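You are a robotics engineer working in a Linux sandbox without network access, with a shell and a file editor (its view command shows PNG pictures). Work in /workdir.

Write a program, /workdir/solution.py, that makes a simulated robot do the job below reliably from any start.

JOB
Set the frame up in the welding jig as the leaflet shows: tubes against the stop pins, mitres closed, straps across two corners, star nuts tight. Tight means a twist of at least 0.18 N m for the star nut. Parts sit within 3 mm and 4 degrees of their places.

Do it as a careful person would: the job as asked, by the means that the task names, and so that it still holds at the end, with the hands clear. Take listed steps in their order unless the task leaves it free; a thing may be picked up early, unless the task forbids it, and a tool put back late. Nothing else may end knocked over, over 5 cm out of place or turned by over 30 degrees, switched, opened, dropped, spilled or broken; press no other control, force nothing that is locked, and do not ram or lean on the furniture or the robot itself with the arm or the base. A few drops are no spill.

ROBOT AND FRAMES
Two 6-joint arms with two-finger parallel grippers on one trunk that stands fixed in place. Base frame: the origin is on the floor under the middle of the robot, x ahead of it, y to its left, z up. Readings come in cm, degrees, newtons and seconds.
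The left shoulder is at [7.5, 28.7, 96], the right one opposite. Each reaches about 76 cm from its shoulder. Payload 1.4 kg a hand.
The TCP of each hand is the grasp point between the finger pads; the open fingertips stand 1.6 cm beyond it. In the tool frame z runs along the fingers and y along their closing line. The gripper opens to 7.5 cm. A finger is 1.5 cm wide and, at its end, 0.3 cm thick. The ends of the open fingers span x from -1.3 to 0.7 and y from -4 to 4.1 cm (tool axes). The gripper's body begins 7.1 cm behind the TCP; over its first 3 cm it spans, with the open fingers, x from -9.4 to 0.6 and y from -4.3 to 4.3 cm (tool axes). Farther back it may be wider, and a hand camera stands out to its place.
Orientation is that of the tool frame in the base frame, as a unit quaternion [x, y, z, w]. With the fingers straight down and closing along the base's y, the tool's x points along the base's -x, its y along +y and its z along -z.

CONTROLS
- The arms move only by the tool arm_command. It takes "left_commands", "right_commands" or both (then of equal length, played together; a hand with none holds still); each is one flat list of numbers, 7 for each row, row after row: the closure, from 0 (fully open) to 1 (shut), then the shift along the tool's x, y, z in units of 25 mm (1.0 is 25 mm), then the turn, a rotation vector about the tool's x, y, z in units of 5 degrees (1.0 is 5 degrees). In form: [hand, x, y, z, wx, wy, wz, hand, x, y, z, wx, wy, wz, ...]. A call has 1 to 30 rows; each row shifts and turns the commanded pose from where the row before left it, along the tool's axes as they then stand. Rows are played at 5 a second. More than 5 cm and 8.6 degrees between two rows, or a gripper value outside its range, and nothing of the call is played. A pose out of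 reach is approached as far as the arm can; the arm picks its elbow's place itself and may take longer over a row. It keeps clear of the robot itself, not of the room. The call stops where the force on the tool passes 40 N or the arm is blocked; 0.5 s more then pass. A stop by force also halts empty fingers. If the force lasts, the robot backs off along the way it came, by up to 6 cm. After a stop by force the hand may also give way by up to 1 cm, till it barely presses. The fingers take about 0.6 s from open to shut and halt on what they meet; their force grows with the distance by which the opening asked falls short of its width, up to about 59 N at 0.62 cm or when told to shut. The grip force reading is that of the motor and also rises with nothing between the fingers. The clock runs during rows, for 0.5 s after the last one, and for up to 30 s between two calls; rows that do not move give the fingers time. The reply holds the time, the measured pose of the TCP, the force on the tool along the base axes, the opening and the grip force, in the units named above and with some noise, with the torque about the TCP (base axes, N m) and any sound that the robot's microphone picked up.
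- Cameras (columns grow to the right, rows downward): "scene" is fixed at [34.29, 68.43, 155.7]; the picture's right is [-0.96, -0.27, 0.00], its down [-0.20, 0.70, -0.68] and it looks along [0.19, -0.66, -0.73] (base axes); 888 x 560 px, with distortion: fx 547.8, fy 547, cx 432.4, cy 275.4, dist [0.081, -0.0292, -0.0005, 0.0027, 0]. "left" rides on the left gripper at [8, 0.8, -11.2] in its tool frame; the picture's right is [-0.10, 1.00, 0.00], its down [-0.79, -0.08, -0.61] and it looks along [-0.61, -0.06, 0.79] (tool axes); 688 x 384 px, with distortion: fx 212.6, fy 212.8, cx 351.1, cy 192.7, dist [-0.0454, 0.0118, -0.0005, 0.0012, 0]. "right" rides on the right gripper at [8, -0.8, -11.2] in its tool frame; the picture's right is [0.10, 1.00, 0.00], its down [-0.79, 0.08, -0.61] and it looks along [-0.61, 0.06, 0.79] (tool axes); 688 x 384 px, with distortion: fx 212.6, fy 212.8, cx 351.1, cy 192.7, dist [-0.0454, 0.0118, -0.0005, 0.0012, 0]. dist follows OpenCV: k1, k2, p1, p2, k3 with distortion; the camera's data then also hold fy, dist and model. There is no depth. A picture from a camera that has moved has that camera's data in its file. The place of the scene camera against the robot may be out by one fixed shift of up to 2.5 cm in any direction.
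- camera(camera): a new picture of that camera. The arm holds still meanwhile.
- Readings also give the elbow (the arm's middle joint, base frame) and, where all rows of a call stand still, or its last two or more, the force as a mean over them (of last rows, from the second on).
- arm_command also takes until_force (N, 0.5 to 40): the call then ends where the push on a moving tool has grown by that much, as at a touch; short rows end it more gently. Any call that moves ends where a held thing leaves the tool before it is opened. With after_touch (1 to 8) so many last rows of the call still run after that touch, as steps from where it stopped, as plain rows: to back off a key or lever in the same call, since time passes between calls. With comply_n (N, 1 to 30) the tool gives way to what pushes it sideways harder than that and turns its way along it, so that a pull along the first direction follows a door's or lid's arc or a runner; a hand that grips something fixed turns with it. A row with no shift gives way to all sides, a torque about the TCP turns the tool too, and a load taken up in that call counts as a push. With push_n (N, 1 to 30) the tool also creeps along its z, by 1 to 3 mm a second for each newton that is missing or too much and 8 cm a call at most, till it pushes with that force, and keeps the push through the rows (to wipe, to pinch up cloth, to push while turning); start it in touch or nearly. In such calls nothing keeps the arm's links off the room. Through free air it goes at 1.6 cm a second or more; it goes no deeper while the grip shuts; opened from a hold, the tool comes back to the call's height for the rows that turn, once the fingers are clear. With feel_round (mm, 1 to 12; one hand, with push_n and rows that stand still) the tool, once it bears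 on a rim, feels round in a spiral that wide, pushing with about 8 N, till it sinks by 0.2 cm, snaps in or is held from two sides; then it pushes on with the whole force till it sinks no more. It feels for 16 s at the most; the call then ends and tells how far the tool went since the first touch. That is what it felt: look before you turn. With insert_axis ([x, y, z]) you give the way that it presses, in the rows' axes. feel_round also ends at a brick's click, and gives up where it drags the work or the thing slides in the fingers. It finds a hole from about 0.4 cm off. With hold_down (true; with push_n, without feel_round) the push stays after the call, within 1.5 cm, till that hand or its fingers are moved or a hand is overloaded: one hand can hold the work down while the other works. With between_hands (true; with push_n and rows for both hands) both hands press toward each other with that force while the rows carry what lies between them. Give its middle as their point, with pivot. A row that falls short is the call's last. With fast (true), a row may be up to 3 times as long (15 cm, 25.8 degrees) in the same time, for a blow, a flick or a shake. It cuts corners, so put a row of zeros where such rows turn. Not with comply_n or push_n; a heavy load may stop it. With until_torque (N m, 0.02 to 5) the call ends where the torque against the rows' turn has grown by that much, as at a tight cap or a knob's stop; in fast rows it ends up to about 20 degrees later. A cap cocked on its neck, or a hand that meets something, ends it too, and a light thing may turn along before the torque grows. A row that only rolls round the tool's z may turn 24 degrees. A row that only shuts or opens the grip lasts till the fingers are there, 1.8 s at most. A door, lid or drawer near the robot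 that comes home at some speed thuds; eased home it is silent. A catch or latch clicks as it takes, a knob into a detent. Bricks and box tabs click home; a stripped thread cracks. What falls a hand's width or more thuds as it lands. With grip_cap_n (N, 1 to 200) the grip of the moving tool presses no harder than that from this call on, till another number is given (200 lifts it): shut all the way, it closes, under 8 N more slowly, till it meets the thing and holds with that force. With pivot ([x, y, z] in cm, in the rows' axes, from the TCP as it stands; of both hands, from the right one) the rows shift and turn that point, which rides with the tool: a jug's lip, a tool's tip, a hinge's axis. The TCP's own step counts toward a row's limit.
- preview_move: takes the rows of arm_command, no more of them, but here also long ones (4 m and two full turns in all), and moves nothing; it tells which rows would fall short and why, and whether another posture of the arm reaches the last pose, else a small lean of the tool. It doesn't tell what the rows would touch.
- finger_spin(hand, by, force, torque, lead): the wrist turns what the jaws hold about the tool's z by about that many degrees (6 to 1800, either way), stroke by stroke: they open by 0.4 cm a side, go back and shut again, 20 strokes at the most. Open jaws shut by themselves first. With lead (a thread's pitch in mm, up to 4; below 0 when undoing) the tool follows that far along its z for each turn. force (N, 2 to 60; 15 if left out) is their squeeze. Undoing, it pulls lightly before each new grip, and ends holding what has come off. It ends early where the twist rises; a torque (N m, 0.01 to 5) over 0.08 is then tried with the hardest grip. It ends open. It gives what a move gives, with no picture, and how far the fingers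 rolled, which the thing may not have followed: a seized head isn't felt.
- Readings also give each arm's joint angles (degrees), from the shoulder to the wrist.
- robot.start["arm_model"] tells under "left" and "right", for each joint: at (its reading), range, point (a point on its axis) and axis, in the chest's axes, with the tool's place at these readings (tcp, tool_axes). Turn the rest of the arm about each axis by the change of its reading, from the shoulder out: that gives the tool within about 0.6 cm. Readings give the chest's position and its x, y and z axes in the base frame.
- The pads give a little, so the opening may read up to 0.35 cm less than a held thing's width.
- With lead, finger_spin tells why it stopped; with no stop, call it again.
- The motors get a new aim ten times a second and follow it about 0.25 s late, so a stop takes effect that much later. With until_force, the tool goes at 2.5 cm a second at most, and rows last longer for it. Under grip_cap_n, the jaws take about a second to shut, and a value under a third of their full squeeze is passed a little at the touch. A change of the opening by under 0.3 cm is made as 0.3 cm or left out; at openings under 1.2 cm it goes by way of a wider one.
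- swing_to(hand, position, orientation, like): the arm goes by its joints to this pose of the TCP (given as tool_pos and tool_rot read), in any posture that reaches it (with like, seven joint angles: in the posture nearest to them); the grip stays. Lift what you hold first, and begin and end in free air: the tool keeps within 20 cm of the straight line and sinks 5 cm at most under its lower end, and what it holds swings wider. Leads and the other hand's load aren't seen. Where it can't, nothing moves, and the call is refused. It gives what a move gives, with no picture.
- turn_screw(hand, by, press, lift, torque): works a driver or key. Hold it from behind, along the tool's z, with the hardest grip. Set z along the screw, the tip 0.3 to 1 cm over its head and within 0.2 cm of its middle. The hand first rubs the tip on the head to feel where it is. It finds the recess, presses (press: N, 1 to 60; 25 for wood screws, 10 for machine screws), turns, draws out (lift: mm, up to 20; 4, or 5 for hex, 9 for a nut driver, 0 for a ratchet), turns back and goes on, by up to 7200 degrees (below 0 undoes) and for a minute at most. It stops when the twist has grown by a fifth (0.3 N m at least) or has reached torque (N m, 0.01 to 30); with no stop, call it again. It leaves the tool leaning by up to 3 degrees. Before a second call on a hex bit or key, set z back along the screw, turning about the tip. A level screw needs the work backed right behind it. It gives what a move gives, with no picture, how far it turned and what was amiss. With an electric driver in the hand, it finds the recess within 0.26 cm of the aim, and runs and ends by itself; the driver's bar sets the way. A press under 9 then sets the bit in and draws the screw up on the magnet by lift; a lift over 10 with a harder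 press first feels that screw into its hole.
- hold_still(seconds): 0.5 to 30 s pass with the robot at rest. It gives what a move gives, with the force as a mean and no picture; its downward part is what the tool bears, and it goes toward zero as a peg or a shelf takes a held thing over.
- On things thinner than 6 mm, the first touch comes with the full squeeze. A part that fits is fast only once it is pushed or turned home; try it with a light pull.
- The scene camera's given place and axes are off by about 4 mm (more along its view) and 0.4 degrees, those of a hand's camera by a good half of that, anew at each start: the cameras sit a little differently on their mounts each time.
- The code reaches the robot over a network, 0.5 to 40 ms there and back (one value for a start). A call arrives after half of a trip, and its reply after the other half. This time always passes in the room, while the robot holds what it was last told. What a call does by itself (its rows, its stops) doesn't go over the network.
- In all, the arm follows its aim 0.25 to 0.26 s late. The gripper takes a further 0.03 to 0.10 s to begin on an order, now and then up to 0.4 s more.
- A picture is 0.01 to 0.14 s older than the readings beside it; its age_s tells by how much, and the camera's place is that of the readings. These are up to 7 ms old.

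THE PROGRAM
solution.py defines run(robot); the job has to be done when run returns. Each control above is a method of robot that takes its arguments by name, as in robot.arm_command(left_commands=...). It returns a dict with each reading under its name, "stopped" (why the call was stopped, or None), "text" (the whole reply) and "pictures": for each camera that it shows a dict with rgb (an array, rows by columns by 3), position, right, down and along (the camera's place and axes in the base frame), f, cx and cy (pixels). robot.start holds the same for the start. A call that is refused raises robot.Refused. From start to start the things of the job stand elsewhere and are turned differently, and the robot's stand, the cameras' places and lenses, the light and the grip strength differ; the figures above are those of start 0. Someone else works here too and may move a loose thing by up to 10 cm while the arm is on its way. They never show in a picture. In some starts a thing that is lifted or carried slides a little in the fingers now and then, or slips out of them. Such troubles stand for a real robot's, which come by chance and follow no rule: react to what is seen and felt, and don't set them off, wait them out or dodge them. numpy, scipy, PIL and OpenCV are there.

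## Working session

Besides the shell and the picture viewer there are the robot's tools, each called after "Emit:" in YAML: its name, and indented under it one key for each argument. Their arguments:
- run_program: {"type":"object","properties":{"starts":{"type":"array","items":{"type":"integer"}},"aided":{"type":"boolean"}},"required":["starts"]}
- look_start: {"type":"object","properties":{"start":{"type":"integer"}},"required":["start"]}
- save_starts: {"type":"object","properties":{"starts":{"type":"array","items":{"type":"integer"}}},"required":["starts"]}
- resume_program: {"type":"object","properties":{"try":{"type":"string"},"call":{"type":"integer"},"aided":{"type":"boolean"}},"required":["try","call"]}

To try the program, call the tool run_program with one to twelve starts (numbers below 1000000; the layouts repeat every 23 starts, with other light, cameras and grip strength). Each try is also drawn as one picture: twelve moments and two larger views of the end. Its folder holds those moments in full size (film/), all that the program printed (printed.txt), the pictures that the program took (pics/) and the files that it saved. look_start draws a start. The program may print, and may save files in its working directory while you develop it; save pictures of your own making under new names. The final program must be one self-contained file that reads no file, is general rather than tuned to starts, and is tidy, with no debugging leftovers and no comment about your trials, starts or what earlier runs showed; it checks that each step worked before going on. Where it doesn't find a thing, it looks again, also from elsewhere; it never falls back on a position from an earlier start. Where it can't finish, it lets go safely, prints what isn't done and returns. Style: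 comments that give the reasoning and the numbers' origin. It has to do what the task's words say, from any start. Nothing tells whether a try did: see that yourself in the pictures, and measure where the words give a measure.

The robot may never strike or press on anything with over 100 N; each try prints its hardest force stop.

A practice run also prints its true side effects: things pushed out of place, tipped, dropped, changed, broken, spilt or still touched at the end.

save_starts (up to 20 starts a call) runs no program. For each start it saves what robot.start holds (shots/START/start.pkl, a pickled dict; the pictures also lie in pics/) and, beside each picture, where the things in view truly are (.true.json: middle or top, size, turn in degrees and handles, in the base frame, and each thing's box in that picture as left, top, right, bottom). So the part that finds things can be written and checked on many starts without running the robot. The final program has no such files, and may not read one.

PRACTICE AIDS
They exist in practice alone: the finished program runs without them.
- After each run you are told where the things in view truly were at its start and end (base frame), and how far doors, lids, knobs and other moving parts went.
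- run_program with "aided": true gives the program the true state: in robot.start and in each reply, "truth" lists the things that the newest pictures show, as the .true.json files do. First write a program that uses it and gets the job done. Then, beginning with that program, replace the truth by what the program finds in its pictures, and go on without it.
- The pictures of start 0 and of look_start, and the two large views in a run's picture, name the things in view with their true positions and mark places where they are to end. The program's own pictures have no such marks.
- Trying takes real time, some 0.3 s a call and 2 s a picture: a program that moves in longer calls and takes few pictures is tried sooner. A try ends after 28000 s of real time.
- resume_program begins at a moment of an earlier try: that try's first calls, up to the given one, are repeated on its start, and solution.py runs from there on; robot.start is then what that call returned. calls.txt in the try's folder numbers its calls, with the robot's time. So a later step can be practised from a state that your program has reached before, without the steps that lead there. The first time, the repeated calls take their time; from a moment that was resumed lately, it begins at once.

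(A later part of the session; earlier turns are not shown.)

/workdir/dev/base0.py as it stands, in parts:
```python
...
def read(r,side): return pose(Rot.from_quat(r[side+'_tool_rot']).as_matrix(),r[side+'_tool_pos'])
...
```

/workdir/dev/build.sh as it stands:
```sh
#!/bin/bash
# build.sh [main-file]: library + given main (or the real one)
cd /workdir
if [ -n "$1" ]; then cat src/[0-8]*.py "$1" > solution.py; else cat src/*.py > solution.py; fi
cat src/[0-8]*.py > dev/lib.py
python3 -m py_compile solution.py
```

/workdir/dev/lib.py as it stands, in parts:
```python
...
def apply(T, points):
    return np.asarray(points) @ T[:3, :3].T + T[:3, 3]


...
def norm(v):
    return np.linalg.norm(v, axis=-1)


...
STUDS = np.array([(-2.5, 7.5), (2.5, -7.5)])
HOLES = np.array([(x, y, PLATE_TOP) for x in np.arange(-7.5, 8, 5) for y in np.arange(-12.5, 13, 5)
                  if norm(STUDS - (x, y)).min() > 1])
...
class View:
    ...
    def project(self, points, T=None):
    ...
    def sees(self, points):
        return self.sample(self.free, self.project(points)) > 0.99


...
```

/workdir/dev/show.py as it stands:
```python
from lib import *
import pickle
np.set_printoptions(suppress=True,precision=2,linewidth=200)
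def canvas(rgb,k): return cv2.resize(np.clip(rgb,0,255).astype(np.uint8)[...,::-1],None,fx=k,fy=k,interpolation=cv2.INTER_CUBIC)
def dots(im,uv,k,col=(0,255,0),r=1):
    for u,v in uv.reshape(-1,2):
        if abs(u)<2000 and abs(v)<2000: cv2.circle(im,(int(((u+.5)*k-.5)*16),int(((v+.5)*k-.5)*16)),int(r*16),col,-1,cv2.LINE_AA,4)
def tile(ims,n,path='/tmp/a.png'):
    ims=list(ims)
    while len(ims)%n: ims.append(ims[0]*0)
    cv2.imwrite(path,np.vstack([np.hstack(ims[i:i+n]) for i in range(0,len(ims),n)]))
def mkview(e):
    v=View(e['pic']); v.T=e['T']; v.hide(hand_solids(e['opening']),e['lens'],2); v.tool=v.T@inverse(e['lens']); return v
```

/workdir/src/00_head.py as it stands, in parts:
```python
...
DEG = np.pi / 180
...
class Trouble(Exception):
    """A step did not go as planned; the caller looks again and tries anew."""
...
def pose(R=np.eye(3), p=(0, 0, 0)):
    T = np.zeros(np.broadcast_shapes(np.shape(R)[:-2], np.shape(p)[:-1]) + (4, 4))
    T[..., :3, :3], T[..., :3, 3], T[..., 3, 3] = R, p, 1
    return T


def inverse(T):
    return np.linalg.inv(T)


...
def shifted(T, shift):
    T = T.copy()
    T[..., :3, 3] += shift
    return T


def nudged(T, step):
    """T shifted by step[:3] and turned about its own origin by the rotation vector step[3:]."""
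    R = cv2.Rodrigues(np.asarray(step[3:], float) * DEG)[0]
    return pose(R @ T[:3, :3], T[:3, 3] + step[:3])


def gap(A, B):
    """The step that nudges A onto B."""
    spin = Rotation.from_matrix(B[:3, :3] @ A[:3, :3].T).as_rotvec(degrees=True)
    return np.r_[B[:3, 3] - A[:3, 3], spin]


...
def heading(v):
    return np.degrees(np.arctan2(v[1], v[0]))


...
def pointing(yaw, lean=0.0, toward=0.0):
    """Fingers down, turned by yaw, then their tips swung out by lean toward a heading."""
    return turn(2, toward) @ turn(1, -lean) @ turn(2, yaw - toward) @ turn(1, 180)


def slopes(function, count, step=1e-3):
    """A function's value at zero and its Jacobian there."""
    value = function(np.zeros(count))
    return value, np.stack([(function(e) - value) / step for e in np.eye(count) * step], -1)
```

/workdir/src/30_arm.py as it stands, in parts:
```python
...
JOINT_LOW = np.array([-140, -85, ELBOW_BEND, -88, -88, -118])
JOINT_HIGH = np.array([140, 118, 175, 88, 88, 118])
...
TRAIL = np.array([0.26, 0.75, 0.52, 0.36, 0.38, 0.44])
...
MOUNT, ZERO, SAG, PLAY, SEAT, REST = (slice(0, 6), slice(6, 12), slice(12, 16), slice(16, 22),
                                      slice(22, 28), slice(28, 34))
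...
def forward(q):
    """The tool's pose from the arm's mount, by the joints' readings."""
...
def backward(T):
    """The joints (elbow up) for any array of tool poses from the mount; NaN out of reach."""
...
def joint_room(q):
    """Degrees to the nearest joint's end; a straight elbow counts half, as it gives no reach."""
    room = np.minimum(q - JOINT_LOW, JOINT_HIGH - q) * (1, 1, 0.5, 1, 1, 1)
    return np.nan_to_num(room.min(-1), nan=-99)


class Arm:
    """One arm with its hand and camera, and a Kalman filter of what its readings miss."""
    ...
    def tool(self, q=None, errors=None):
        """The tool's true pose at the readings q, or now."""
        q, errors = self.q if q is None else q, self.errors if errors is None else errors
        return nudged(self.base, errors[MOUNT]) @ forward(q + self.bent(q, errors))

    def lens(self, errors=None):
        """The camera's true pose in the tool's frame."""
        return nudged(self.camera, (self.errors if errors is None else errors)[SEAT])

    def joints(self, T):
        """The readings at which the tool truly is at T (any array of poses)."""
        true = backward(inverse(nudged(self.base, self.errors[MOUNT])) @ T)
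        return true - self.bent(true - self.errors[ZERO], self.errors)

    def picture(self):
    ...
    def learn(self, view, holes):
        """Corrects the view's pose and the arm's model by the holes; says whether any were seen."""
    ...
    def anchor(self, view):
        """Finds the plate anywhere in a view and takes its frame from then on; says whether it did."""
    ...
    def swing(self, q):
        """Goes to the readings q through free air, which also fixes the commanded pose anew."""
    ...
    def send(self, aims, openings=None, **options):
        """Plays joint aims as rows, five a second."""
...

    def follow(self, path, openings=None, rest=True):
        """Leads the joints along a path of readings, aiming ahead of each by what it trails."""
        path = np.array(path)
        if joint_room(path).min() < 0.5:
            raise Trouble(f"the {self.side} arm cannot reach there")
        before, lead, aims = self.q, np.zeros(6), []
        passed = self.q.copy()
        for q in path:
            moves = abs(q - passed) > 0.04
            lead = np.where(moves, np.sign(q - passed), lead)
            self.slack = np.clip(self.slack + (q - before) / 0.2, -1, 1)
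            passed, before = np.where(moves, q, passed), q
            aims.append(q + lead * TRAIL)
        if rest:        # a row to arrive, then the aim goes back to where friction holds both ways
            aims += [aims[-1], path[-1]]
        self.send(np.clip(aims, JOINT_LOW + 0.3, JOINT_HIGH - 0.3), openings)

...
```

```bash
cd /workdir/dev; cat > b3.py <<'E'
from show import *
ims=[]
for run in ('009_start0','008_start7'):
    truth,log=pickle.load(open(f'../runs/{run}/log.pkl','rb'))
    W={e['side']:e['W'] for e in log if e['tag']=='W'}
    for i,e in enumerate(log):
        if 'pic' not in e: continue
        v=mkview(e)
        for (n,c),t in truth.items():
            p=apply(W[e['side']],c); d=norm(p-v.T[:3,3]); uv=v.project(p[None])[0]
            if d<21 and v.sees(p[None])[0] and 30<uv[0]<660 and 20<uv[1]<360 and 'holder' not in n:
                ims.append((n,d,run,i,cv2.getRectSubPix(e['pic']['rgb'],(80,80),tuple(map(float,uv)))))
sel=[]
for k in ('pin','strap','nut','short'):
    L=sorted([x for x in ims if k in x[0]],key=lambda x:x[1])[:4]
    for x in L: print(x[:4]); sel.append(canvas(x[4],4))
tile(sel,4)
E
python3 b3.py
```

```text
('red stop pin', np.float64(17.48617260045548), '008_start7', 16)
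('red stop pin', np.float64(17.681585073506078), '009_start0', 17)
('red stop pin', np.float64(18.174531731944352), '009_start0', 15)
('red stop pin', np.float64(18.191183510207754), '009_start0', 16)
('corner strap', np.float64(16.67193370967336), '008_start7', 15)
('corner strap', np.float64(18.768160168317625), '009_start0', 20)
('corner strap', np.float64(19.0584322018279), '008_start7', 20)
('corner strap', np.float64(19.358543934670042), '008_start7', 19)
('star nut', np.float64(16.983557744882777), '009_start0', 16)
('star nut', np.float64(18.16077938318128), '009_start0', 20)
('star nut', np.float64(18.20509589998388), '009_start0', 19)
('star nut', np.float64(18.727082697690385), '008_start7', 18)
('short mitred tube', np.float64(18.448748002538817), '009_start0', 8)
('short mitred tube', np.float64(18.47169733094294), '009_start0', 7)
('short mitred tube', np.float64(19.506160740464768), '009_start0', 6)
('short mitred tube', np.float64(19.791154886742333), '008_start7', 8)
```

View /tmp/a.png

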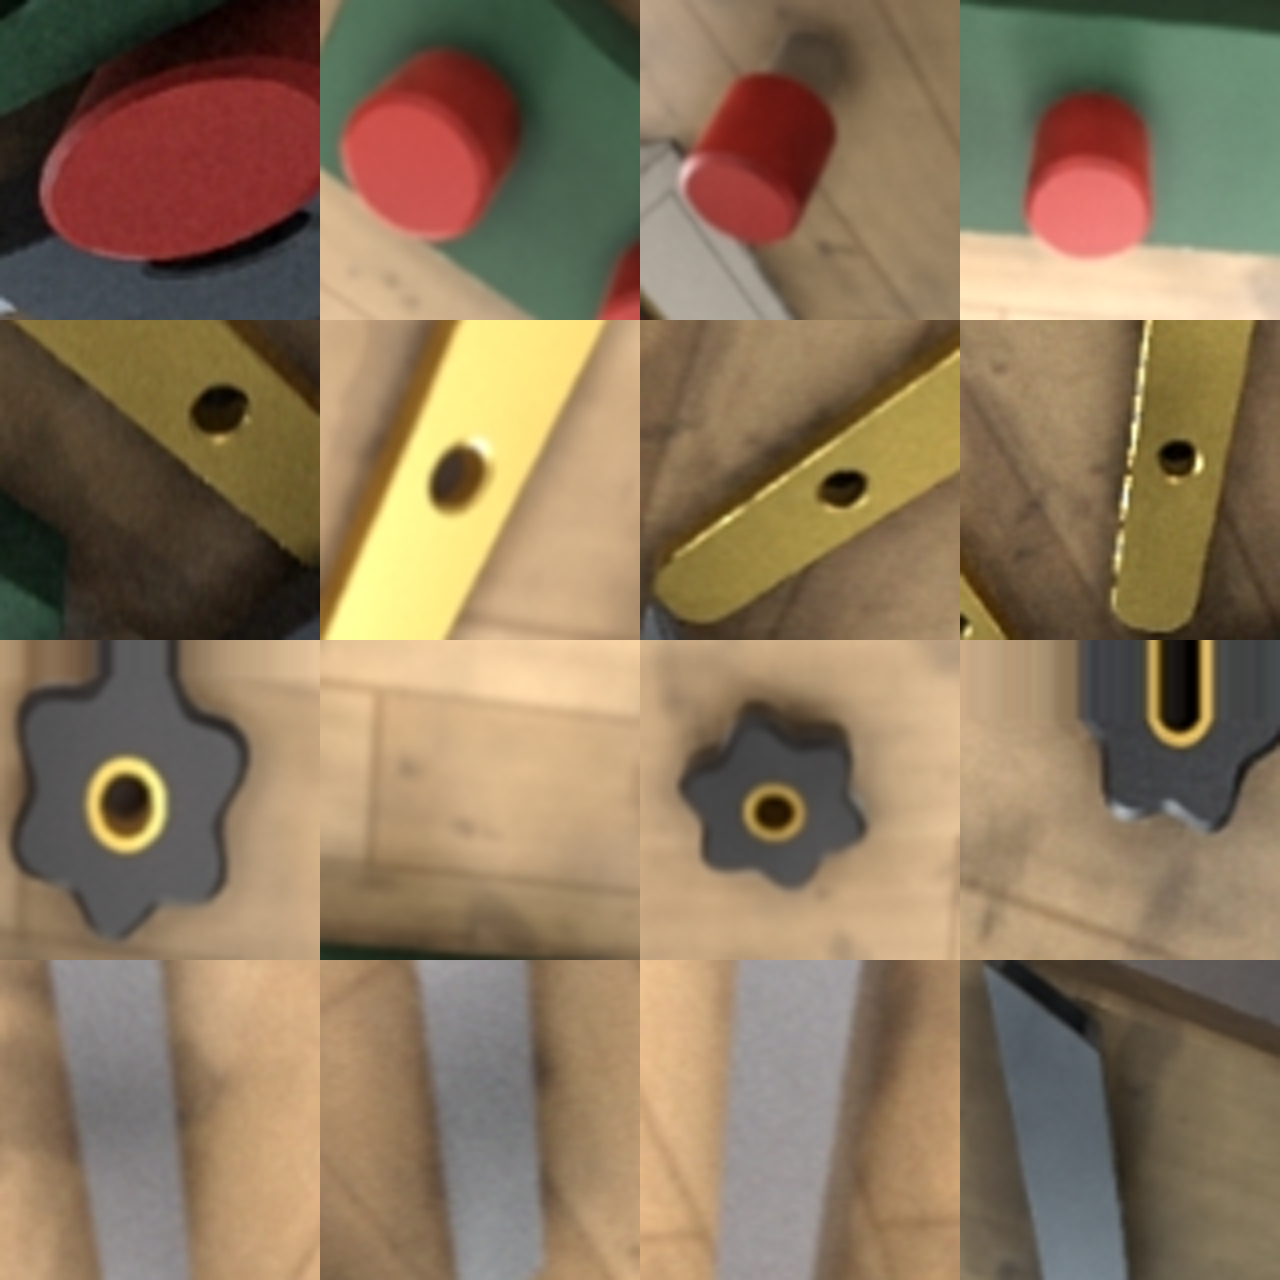

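```bash
cd /workdir; python3 - <<'E'
s=open('/workdir/src/30_arm.py').read()
i=s.index("    def follow(self")
s=s[:i]+'''    def follow(self, path, openings=None, free=True):
        """Leads the joints along a path of readings, aiming ahead of each by what it trails."""
        path = np.array(path)
        if joint_room(path).min() < 0.5:
            raise Trouble(f"the {self.side} arm cannot reach there")
        before, passed, lead, aims = self.q, self.q, np.zeros(6), []
        for q in path:
            moves = abs(q - passed) > 0.04
            lead = np.where(moves, np.sign(q - passed), lead)
            self.slack = np.clip(self.slack + (q - before) / 0.2, -1, 1)
            passed, before = np.where(moves, q, passed), q
            aims.append(q + lead * TRAIL)
        # A row to arrive, then the aim goes back to where friction holds the joints both ways.
        self.send(np.clip([*aims, aims[-1], path[-1]], JOINT_LOW + 0.3, JOINT_HIGH - 0.3), openings)
        if free:        # in free air, half of a miss is chance and half a drift of the commanded pose
            self.aim = forward(backward(self.aim) - 0.5 * (path[-1] - self.q))

    def sweep(self, *stations, speed=16.0):
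        """Moves the joints evenly from station to station, easing in and out."""
        stations = np.array([self.q, *stations])
        fine = np.linspace(0, len(stations) - 1, 20 * len(stations))
        path = np.stack([np.interp(fine, np.arange(len(stations)), joint) for joint in stations.T], -1)
        poses = [forward(q) for q in path]
        steps = np.array([gap(A, B) for A, B in zip(poses, poses[1:])])
        # Rows per step; a turn of 1.8 degrees counts like 1 cm, as in the rows' own limits.
        rows = np.r_[0, np.cumsum(np.maximum(norm(steps[:, :3]), norm(steps[:, 3:]) / 1.8) * 5 / speed + 1e-6)]
        at = eased(int(rows[-1]) + 1) * rows[-1]
        self.follow(np.stack([np.interp(at, rows, joint) for joint in path.T], -1))

    def glide(self, T, speed=8.0, free=True):
        """Moves the tool straight to T at about speed cm/s."""
        start = self.tool()
        step = gap(start, T)
        count = int(max(norm(step[:3]), norm(step[3:]) / 2.5) * 5 / speed) + 1
        self.follow(self.joints(np.array([nudged(start, s * step) for s in eased(count)])), free=free)

    def settle(self, T, within, point=(0, 0, 0), tries=8):
        """Corrects till a point of the tool is that near to where T has it; height counts a third.

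        Each correction ends about 1.2 mm off at random, so the measure is eased with every try.
        """
        for done in range(tries):
            if norm((apply(T, point) - apply(self.tool(), point)) * (1, 1, 0.33)) < within * (1 + done / 8):
                return
            self.follow([self.joints(T)])

    def grip(self, opening):
        """Opens or shuts the fingers to this width while the arm stands; returns the width read."""
        self.send([backward(self.aim)], opening)
        return self.opening
'''
open('/workdir/src/30_arm.py','w').write(s)
s=open('/workdir/src/00_head.py').read()
s=s.replace('''def slopes(''','''def eased(count):
    """Shares of a way, the last being 1, in steps that are half as long at both ends."""
    share = np.arange(1, count + 1) / count
    return 0.5 * share + 0.5 * share ** 2 * (3 - 2 * share)


def slopes(''')
open('/workdir/src/00_head.py','w').write(s)
E
cat > dev/e9.py <<'E'


import pickle
def viewpoint(arm, target, distance, roll=0.0, off=14.0, lean0=0):
    origin = nudged(arm.base, arm.errors[MOUNT])[:3, 3]
    az = heading(np.subtract(target, origin))
    for lean in np.arange(lean0, 70, 3.0):
        R = pointing(az + roll, lean, az)
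        T = pose(R, target - R @ (arm.camera[:3, 3] + distance * np.array([-np.sin(off * DEG), 0, np.cos(off * DEG)])))
        if joint_room(arm.joints(T)) > 4:
            return T
def run(robot):
    np.set_printoptions(suppress=True,precision=2,linewidth=200)
    arms={s:Arm(robot,s) for s in ('left','right')}; log=[]
    truth={}
    for t in robot.start['truth']: truth[(t['name'],tuple(t['centre']))]=t
    class Spy:
        def __init__(s): s.start=robot.start; s.Refused=robot.Refused
        def __getattr__(s,k): return getattr(robot,k)
        def camera(s,camera):
            r=robot.camera(camera=camera); s.last=r['pictures'][camera]; s.truth=r.get('truth',[])
            for t in s.truth: truth[(t['name'],tuple(t['centre']))]=t
            return r
    spy=Spy()
    for a in arms.values(): a.robot=spy
    def look(a,tag,first=False):
        v=a.picture(); T0=a.tool(); ok=a.anchor(v) if first else a.learn(v,HOLES)
        log.append(dict(tag=tag,side=a.side,pic=spy.last,T=v.T,lens=a.lens(),opening=a.opening,ok=ok,truth=spy.truth,holes=getattr(v,'holes',0))); return ok
    parkq=lambda a:np.array([a.sign*45,5,92,75,0,0.])
    go=lambda a,T:a.sweep(a.joints(T))
    for a in arms.values(): a.swing(parkq(a))
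    for side,a in arms.items():
        go(a,viewpoint(a,np.array([46,10,76.]),42))
        if not look(a,'anchor',True): print('NO ANCHOR'); return
        for d,roll,p in ((26,60,(0,0,2.7)),(26,-60,(0,0,2.7))):
            T=viewpoint(a,np.array(p)+(0,4*a.sign,0),d,roll,22)
            go(a,T); look(a,'calib')
        for p,roll in (((-6,30,0),0),((14,28,0),0),((4,34,0),70)) if side=='left' else (((-6,-30,0),0),((14,-24,0),0),((8,-34,0),-70)):
            go(a,viewpoint(a,np.array(p,float),38,roll)); look(a,'survey')
        W=nudged(a.base,a.errors[MOUNT])@inverse(shifted(a.mount,(0.9*a.sign,-0.3,0)))
        for (name,c),t in list(truth.items()):
            if ('tube' in name)!=(side=='left') or 'holder' in name or 'gear' in name or 'leaflet' in name or c[1]<-55: continue
            p=apply(W,c)
            for roll in ((0,60) if t['tilt'] else (0,)):
                T=viewpoint(a,p,21,roll,20)
                if T is None or T[2,3]<7: T=viewpoint(a,p,26,roll,20)
                go(a,T); look(a,name)
        log.append(dict(tag='W',side=side,W=W))
        a.sweep(parkq(a))
    pickle.dump((truth,log),open('log.pkl','wb'))
E
dev/build.sh dev/e9.py
```

```text
(no output)
```

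Emit:
run_program:
  starts: [6,20,8,11]
  aided: true

```text
start 6: the program ran to its end; ended at 90 s after 56 calls; force stops 0; side effects: none; picture: runs/013_start6/film.png
truly, at the start (base frame, cm): red stop pin middle [59.5, 3.7, 75.2], turned -117.0 degrees; red stop pin middle [61.5, -0.1, 75.2], turned 83.0 degrees; red stop pin middle [65.2, -0.4, 76.2], turned -84.0 degrees; red stop pin middle [63.0, -8.8, 76.2], turned 169.0 degrees; long mitred tube middle [56.8, 51.0, 75.0], turned -101.0 degrees; long mitred tube middle [49.4, 53.4, 75.0], turned -86.0 degrees; short mitred tube middle [38.6, 56.3, 75.0], turned 25.0 degrees; short mitred tube middle [40.8, 43.2, 75.0], turned 138.0 degrees; corner strap middle [38.0, -8.1, 74.5], turned -118.0 degrees; corner strap middle [47.7, -3.4, 74.5], turned -86.0 degrees; star nut middle [32.8, -18.5, 75.0], turned -44.0 degrees; star nut middle [41.1, -16.7, 75.0], turned -98.0 degrees; large gear wheel middle [47.5, -72.2, 74.8], turned -90.0 degrees
truly, at the end (base frame, cm): red stop pin middle [59.5, 3.7, 75.2], turned -117.0 degrees; red stop pin middle [61.5, -0.1, 75.2], turned 83.0 degrees; red stop pin middle [65.2, -0.4, 76.2], turned -84.0 degrees; red stop pin middle [63.0, -8.8, 76.2], turned 169.0 degrees; long mitred tube middle [56.8, 51.0, 75.0], turned -101.0 degrees; long mitred tube middle [49.4, 53.4, 75.0], turned -86.0 degrees; short mitred tube middle [38.6, 56.3, 75.0], turned 25.0 degrees; short mitred tube middle [40.8, 43.2, 75.0], turned 138.0 degrees; corner strap middle [38.0, -8.1, 74.5], turned -118.0 degrees; corner strap middle [47.7, -3.4, 74.5], turned -86.0 degrees; star nut middle [32.8, -18.5, 75.0], turned -44.0 degrees; star nut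 middle [41.1, -16.7, 75.0], turned -98.0 degrees; large gear wheel middle [47.5, -72.2, 74.8], turned -90.0 degrees; long gear shaft middle [56.5, -72.8, 78.3], turned -90.0 degrees

start 20: the program ran to its end; ended at 89 s after 54 calls; force stops 0; side effects: none; picture: runs/013_start20/film.png
truly, at the start (base frame, cm): red stop pin middle [53.8, -6.0, 76.3], turned 37.0 degrees; red stop pin middle [53.5, -15.5, 76.7], turned -90.0 degrees; red stop pin middle [53.5, -20.7, 76.7], turned -90.0 degrees; red stop pin middle [47.1, -35.7, 76.2], turned -165.0 degrees; long mitred tube middle [64.1, 27.8, 75.0], turned 135.0 degrees; long mitred tube middle [52.1, 39.9, 75.0], turned -94.0 degrees; short mitred tube middle [45.3, 44.7, 75.0], turned -113.0 degrees; short mitred tube middle [41.0, 33.1, 75.0], turned 15.0 degrees; corner strap middle [34.7, -11.1, 74.5], turned 36.0 degrees; corner strap middle [43.0, -9.2, 74.5], turned -82.0 degrees; star nut middle [37.1, -29.0, 75.0], turned -141.0 degrees; star nut middle [45.7, -19.2, 75.0], turned 93.0 degrees; stop pin holder middle [53.5, -18.1, 75.2], turned -90.0 degrees
truly, at the end (base frame, cm): red stop pin middle [53.8, -6.0, 76.3], turned 37.0 degrees; red stop pin middle [53.5, -15.5, 76.7], turned -90.0 degrees; red stop pin middle [53.5, -20.7, 76.7], turned -90.0 degrees; red stop pin middle [47.1, -35.7, 76.2], turned -165.0 degrees; long mitred tube middle [64.1, 27.8, 75.0], turned 135.0 degrees; long mitred tube middle [52.1, 39.9, 75.0], turned -94.0 degrees; short mitred tube middle [45.3, 44.7, 75.0], turned -113.0 degrees; short mitred tube middle [41.0, 33.1, 75.0], turned 15.0 degrees; corner strap middle [34.7, -11.1, 74.5], turned 36.0 degrees; corner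 strap middle [43.0, -9.2, 74.5], turned -82.0 degrees; star nut middle [37.1, -29.0, 75.0], turned -141.0 degrees; star nut middle [45.7, -19.2, 75.0], turned 93.0 degrees

start 8: the program ran to its end; ended at 93 s after 56 calls; force stops 0; side effects: none; picture: runs/013_start8/film.png
truly, at the start (base frame, cm): red stop pin middle [53.4, -12.8, 75.2], turned 174.0 degrees; red stop pin middle [52.3, -17.8, 75.2], turned -65.0 degrees; red stop pin middle [69.4, -27.1, 76.2], turned -146.0 degrees; red stop pin middle [65.8, -37.8, 76.2], turned 124.0 degrees; long mitred tube middle [63.1, 32.3, 75.0], turned -93.0 degrees; long mitred tube middle [57.6, 38.2, 75.0], turned -95.0 degrees; short mitred tube middle [42.4, 50.5, 75.0], turned -107.0 degrees; short mitred tube middle [40.5, 23.5, 75.0], turned -164.0 degrees; corner strap middle [37.5, -13.3, 74.5], turned -31.0 degrees; corner strap middle [47.9, -13.4, 74.5], turned -85.0 degrees; star nut middle [40.3, -22.0, 75.0], turned 78.0 degrees; star nut middle [51.5, -29.3, 75.0], turned 121.0 degrees
truly, at the end (base frame, cm): red stop pin middle [53.4, -12.8, 75.2], turned 174.0 degrees; red stop pin middle [52.3, -17.8, 75.2], turned -65.0 degrees; red stop pin middle [69.4, -27.1, 76.2], turned -146.0 degrees; red stop pin middle [65.8, -37.8, 76.2], turned 124.0 degrees; long mitred tube middle [63.1, 32.3, 75.0], turned -93.0 degrees; long mitred tube middle [57.6, 38.2, 75.0], turned -95.0 degrees; short mitred tube middle [42.4, 50.5, 75.0], turned -107.0 degrees; short mitred tube middle [40.5, 23.5, 75.0], turned -164.0 degrees; corner strap middle [37.5, -13.3, 74.5], turned -31.0 degrees; corner strap middle [47.9, -13.4, 74.5], turned -85.0 degrees; star nut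 middle [40.3, -22.0, 75.0], turned 78.0 degrees; star nut middle [51.5, -29.3, 75.0], turned 121.0 degrees

start 11: the program ran to its end; ended at 6 s after 4 calls; force stops 0; side effects: none; picture: runs/013_start11/film.png
truly, at the start (base frame, cm): red stop pin middle [59.4, 9.4, 76.2], turned 171.0 degrees; red stop pin middle [62.9, 0.2, 76.2], turned -164.0 degrees; red stop pin middle [48.5, -5.7, 76.7], turned -90.0 degrees; red stop pin middle [58.2, -7.8, 76.2], turned -78.0 degrees; long mitred tube middle [59.6, 54.1, 75.0], turned 155.0 degrees; long mitred tube middle [45.4, 52.0, 75.0], turned -92.0 degrees; short mitred tube middle [30.9, 61.6, 75.0], turned 170.0 degrees; short mitred tube middle [35.6, 48.6, 75.0], turned -62.0 degrees; corner strap middle [30.0, 8.2, 74.5], turned 27.0 degrees; corner strap middle [40.9, 0.0, 74.5], turned -99.0 degrees; star nut middle [28.9, -6.3, 75.0], turned -148.0 degrees; star nut middle [42.0, -10.7, 75.0], turned 4.0 degrees; large gear wheel middle [42.5, -67.2, 74.8], turned -90.0 degrees; long gear shaft middle [51.5, -67.8, 78.3], turned -90.0 degrees
truly, at the end (base frame, cm): red stop pin middle [59.4, 9.4, 76.2], turned 171.0 degrees; red stop pin middle [62.9, 0.2, 76.2], turned -164.0 degrees; red stop pin middle [48.5, -5.7, 76.7], turned -90.0 degrees; red stop pin middle [58.2, -7.8, 76.2], turned -78.0 degrees; long mitred tube middle [59.6, 54.1, 75.0], turned 155.0 degrees; long mitred tube middle [45.4, 52.0, 75.0], turned -92.0 degrees; short mitred tube middle [30.9, 61.6, 75.0], turned 170.0 degrees; short mitred tube middle [35.6, 48.6, 75.0], turned -62.0 degrees; corner strap middle [30.0, 8.2, 74.5], turned 27.0 degrees; corner strap middle [40.9,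 0.0, 74.5], turned -99.0 degrees; star nut middle [28.9, -6.3, 75.0], turned -148.0 degrees; star nut middle [42.0, -10.7, 75.0], turned 4.0 degrees; large gear wheel middle [42.5, -67.2, 74.8], turned -90.0 degrees; stop pin holder middle [48.5, -3.1, 75.2], turned -90.0 degrees; long gear shaft middle [51.5, -67.8, 78.3], turned -90.0 degrees; large gear wheel middle [42.5, -76.7, 74.8], turned -90.0 degrees
NO ANCHOR
```

```bash
cd /workdir/dev; ls ../runs/013_start11/pics; python3 - <<'E'
from show import *
ims=[cv2.imread('../runs/013_start11/pics/004_left.png')]
for run,idx in (('013_start6',(14,15,16,18,19)),('013_start20',(18,19)),):
    truth,log=pickle.load(open(f'../runs/{run}/log.pkl','rb'))
    print([(i,e['tag'][:6],e.get('holes')) for i,e in enumerate(log)])
    ims+=[canvas(log[i]['pic']['rgb'],1) for i in idx]
tile(ims,2)
E
```

```text
000_left.json
000_left.png
000_right.json
000_right.png
000_scene.json
000_scene.png
005_left.json
005_left.png
[(0, 'anchor', 18), (1, 'calib', 17), (2, 'calib', 17), (3, 'survey', 16), (4, 'survey', 4), (5, 'survey', 0), (6, 'long m', 0), (7, 'long m', 3), (8, 'short ', 3), (9, 'short ', 17), (10, 'W', None), (11, 'anchor', 21), (12, 'calib', 19), (13, 'calib', 20), (14, 'survey', 11), (15, 'survey', 22), (16, 'survey', 0), (17, 'red st', 5), (18, 'red st', 9), (19, 'red st', 0), (20, 'red st', 7), (21, 'red st', 0), (22, 'red st', 6), (23, 'corner', 0), (24, 'corner', 16), (25, 'star n', 15), (26, 'star n', 20), (27, 'W', None)]
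[(0, 'anchor', 22), (1, 'calib', 20), (2, 'calib', 18), (3, 'survey', 22), (4, 'survey', 8), (5, 'survey', 0), (6, 'long m', 0), (7, 'long m', 5), (8, 'short ', 6), (9, 'short ', 19), (10, 'W', None), (11, 'anchor', 21), (12, 'calib', 16), (13, 'calib', 19), (14, 'survey', 18), (15, 'survey', 20), (16, 'survey', 0), (17, 'red st', 20), (18, 'red st', 12), (19, 'red st', 18), (20, 'red st', 14), (21, 'red st', 3), (22, 'corner', 4), (23, 'corner', 14), (24, 'star n', 18), (25, 'star n', 19), (26, 'W', None)][ WARN:0@0.231] global loadsave.cpp:275 findDecoder imread_('../runs/013_start11/pics/004_left.png'): can't open/read file: check file path/integrity
Traceback (most recent call last):
  File "<stdin>", line 7, in <module>
  File "/workdir/dev/show.py", line 11, in tile
    cv2.imwrite(path,np.vstack([np.hstack(ims[i:i+n]) for i in range(0,len(ims),n)]))
                                ~~~~~~~~~^^^^^^^^^^^^
ValueError: all the input arrays must have same number of dimensions, but the array at index 0 has 1 dimension(s) and the array at index 1 has 3 dimension(s)
```

View /tmp/a.png

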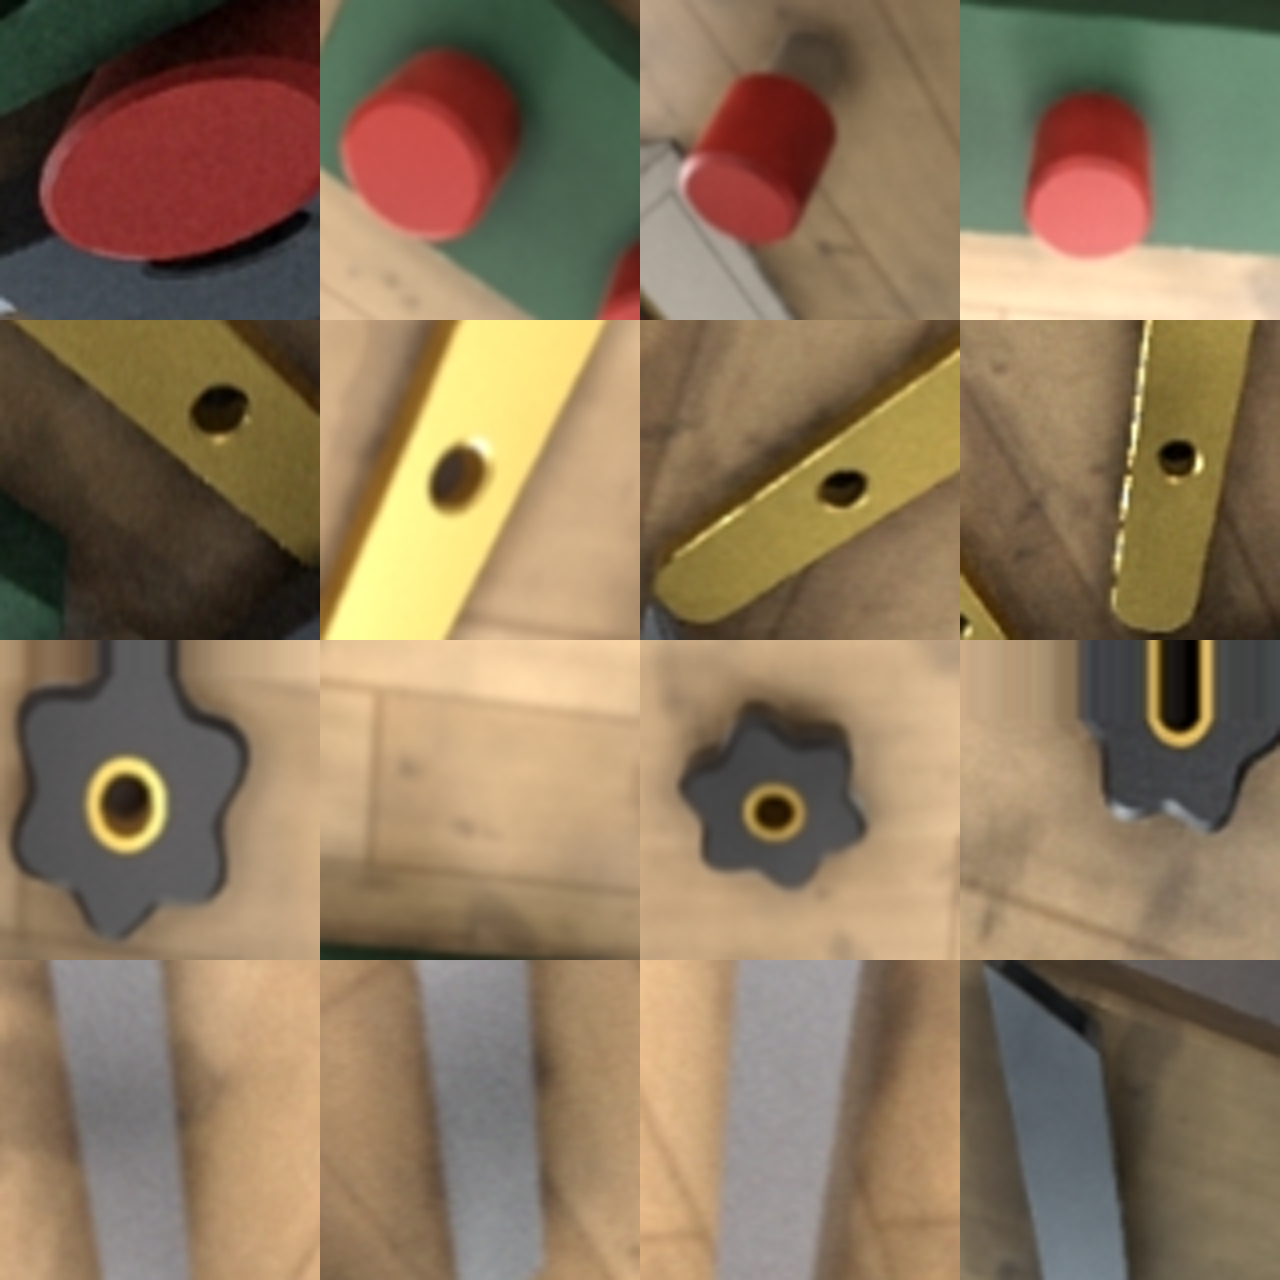

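```bash
cd /workdir/dev; python3 - <<'E'
from show import *
ims=[cv2.imread('../runs/013_start11/pics/005_left.png')]
for run,idx in (('013_start6',(14,15,17,18,19)),('013_start20',(17,18)),):
    truth,log=pickle.load(open(f'../runs/{run}/log.pkl','rb'))
    ims+=[canvas(log[i]['pic']['rgb'],1) for i in idx]
tile(ims,2)
E
```

```text
(no output)
```

View /tmp/a.png

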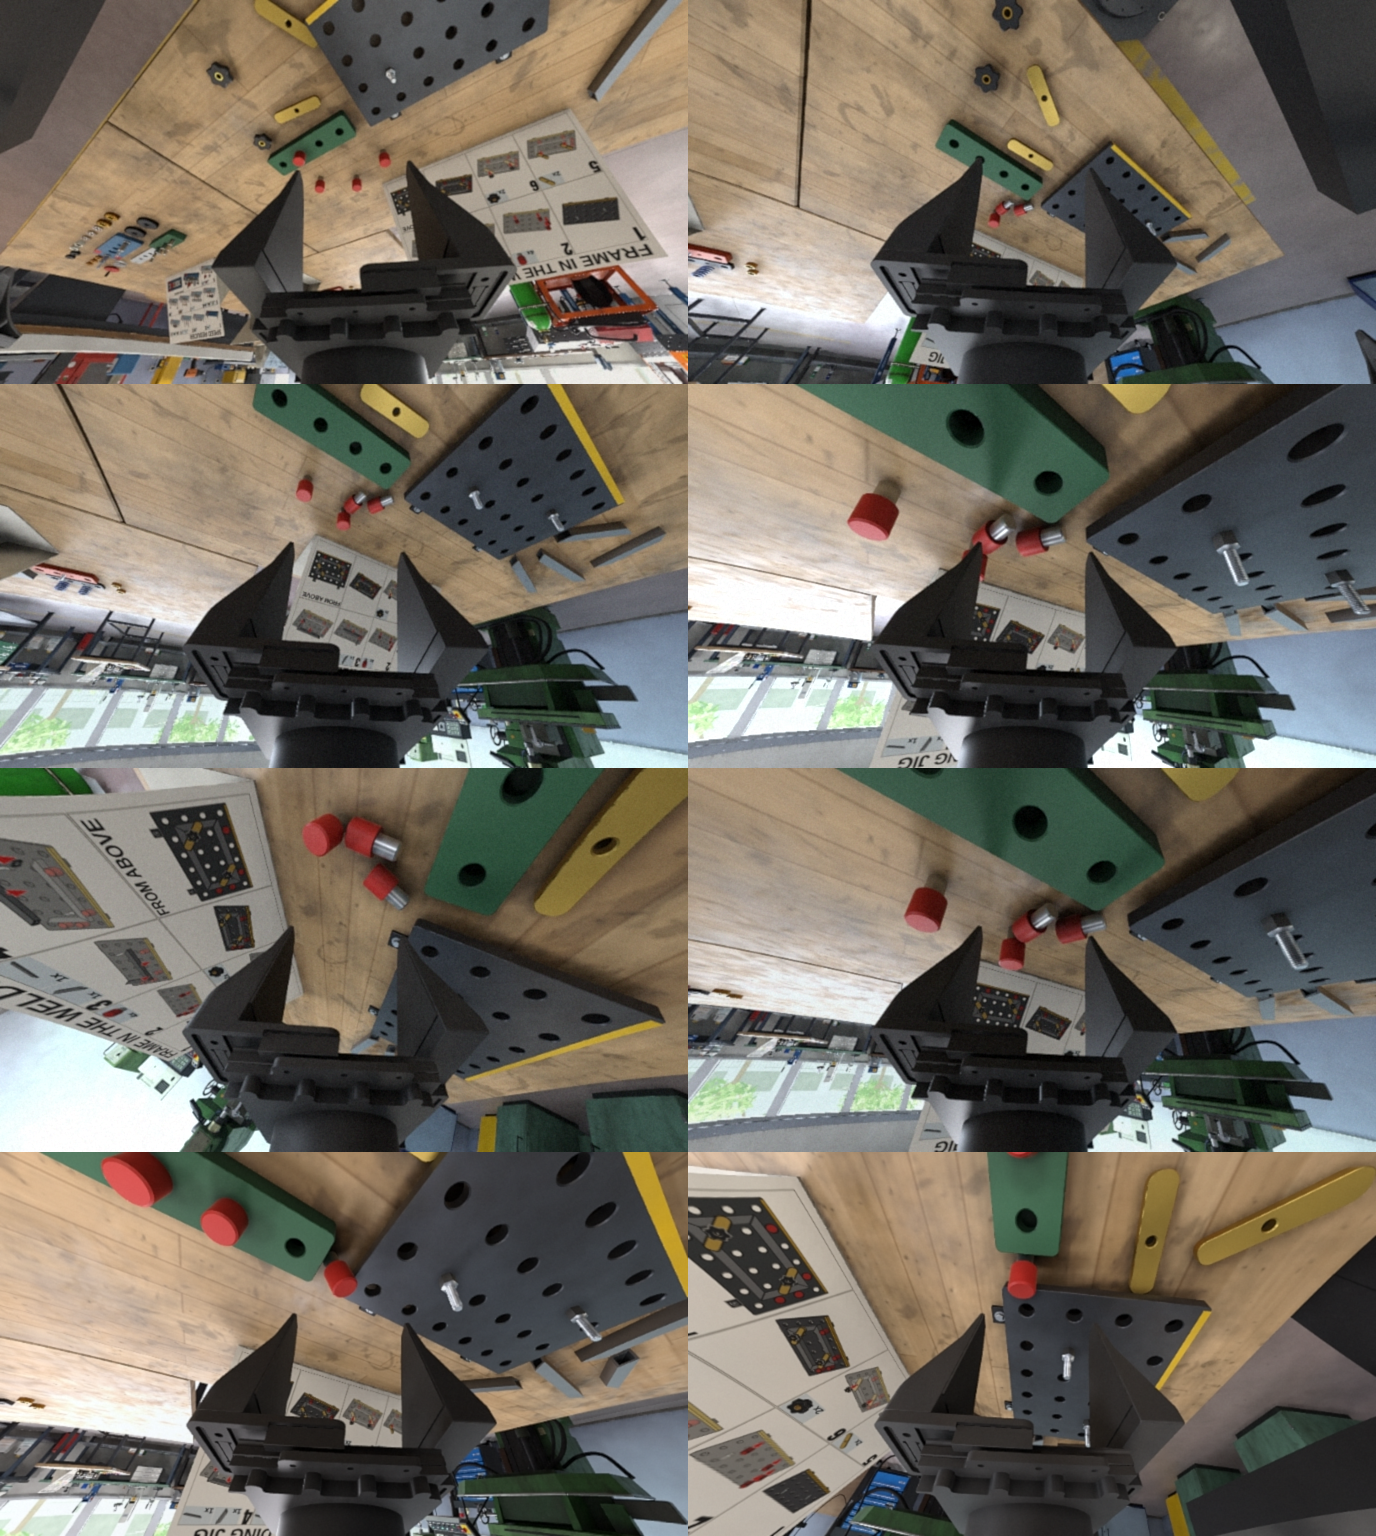

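```bash
cd /workdir/dev; cat > b4.py <<'E'
from show import *
C={'nut':[],'stud':[],'pin':[],'tube':[]}
for run in ('009_start0','008_start7','013_start6','013_start8','013_start20'):
    truth,log=pickle.load(open(f'../runs/{run}/log.pkl','rb'))
    W={e['side']:e['W'] for e in log if e['tag']=='W'}
    for i,e in enumerate(log):
        if 'pic' not in e: continue
        v=mkview(e)
        L=[(k,apply(W[e['side']],c)) for (n,c),t in truth.items() for k in ('nut','pin') if k in n and 'holder' not in n and (k=='nut' or t['tilt']>60)]+[('stud',np.r_[s,5]) for s in STUDS]
        for k,p in L:
            d=norm(p-v.T[:3,3]); uv=v.project(p[None])[0]; el=np.degrees(np.arcsin((v.T[2,3]-p[2])/d))
            if v.sees(p[None])[0] and 30<uv[0]<660 and 25<uv[1]<360:
                C[k].append((d+(0.6*el if k!='pin' else 0),d,el,run,i,cv2.getRectSubPix(e['pic']['rgb'],(64,64),tuple(map(float,uv)))))
sel=[]
for k in ('nut','stud','pin'):
    for x in sorted(C[k],key=lambda x:x[0])[:4]: print(k,np.round(x[1:3]),x[3:5]); sel.append(canvas(x[5],5))
tile(sel,4)
E
python3 b4.py
```

```text
nut [21. 53.] ('009_start0', 19)
nut [23. 50.] ('009_start0', 18)
nut [31. 39.] ('013_start8', 23)
nut [26. 47.] ('013_start20', 22)
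stud [20. 24.] ('013_start6', 17)
stud [22. 24.] ('013_start6', 19)
stud [18. 31.] ('009_start0', 15)
stud [23. 28.] ('008_start7', 15)
pin [19. 83.] ('013_start8', 18)
pin [20. 44.] ('013_start6', 21)
pin [20. 66.] ('013_start8', 17)
pin [21. 55.] ('013_start6', 18)
```

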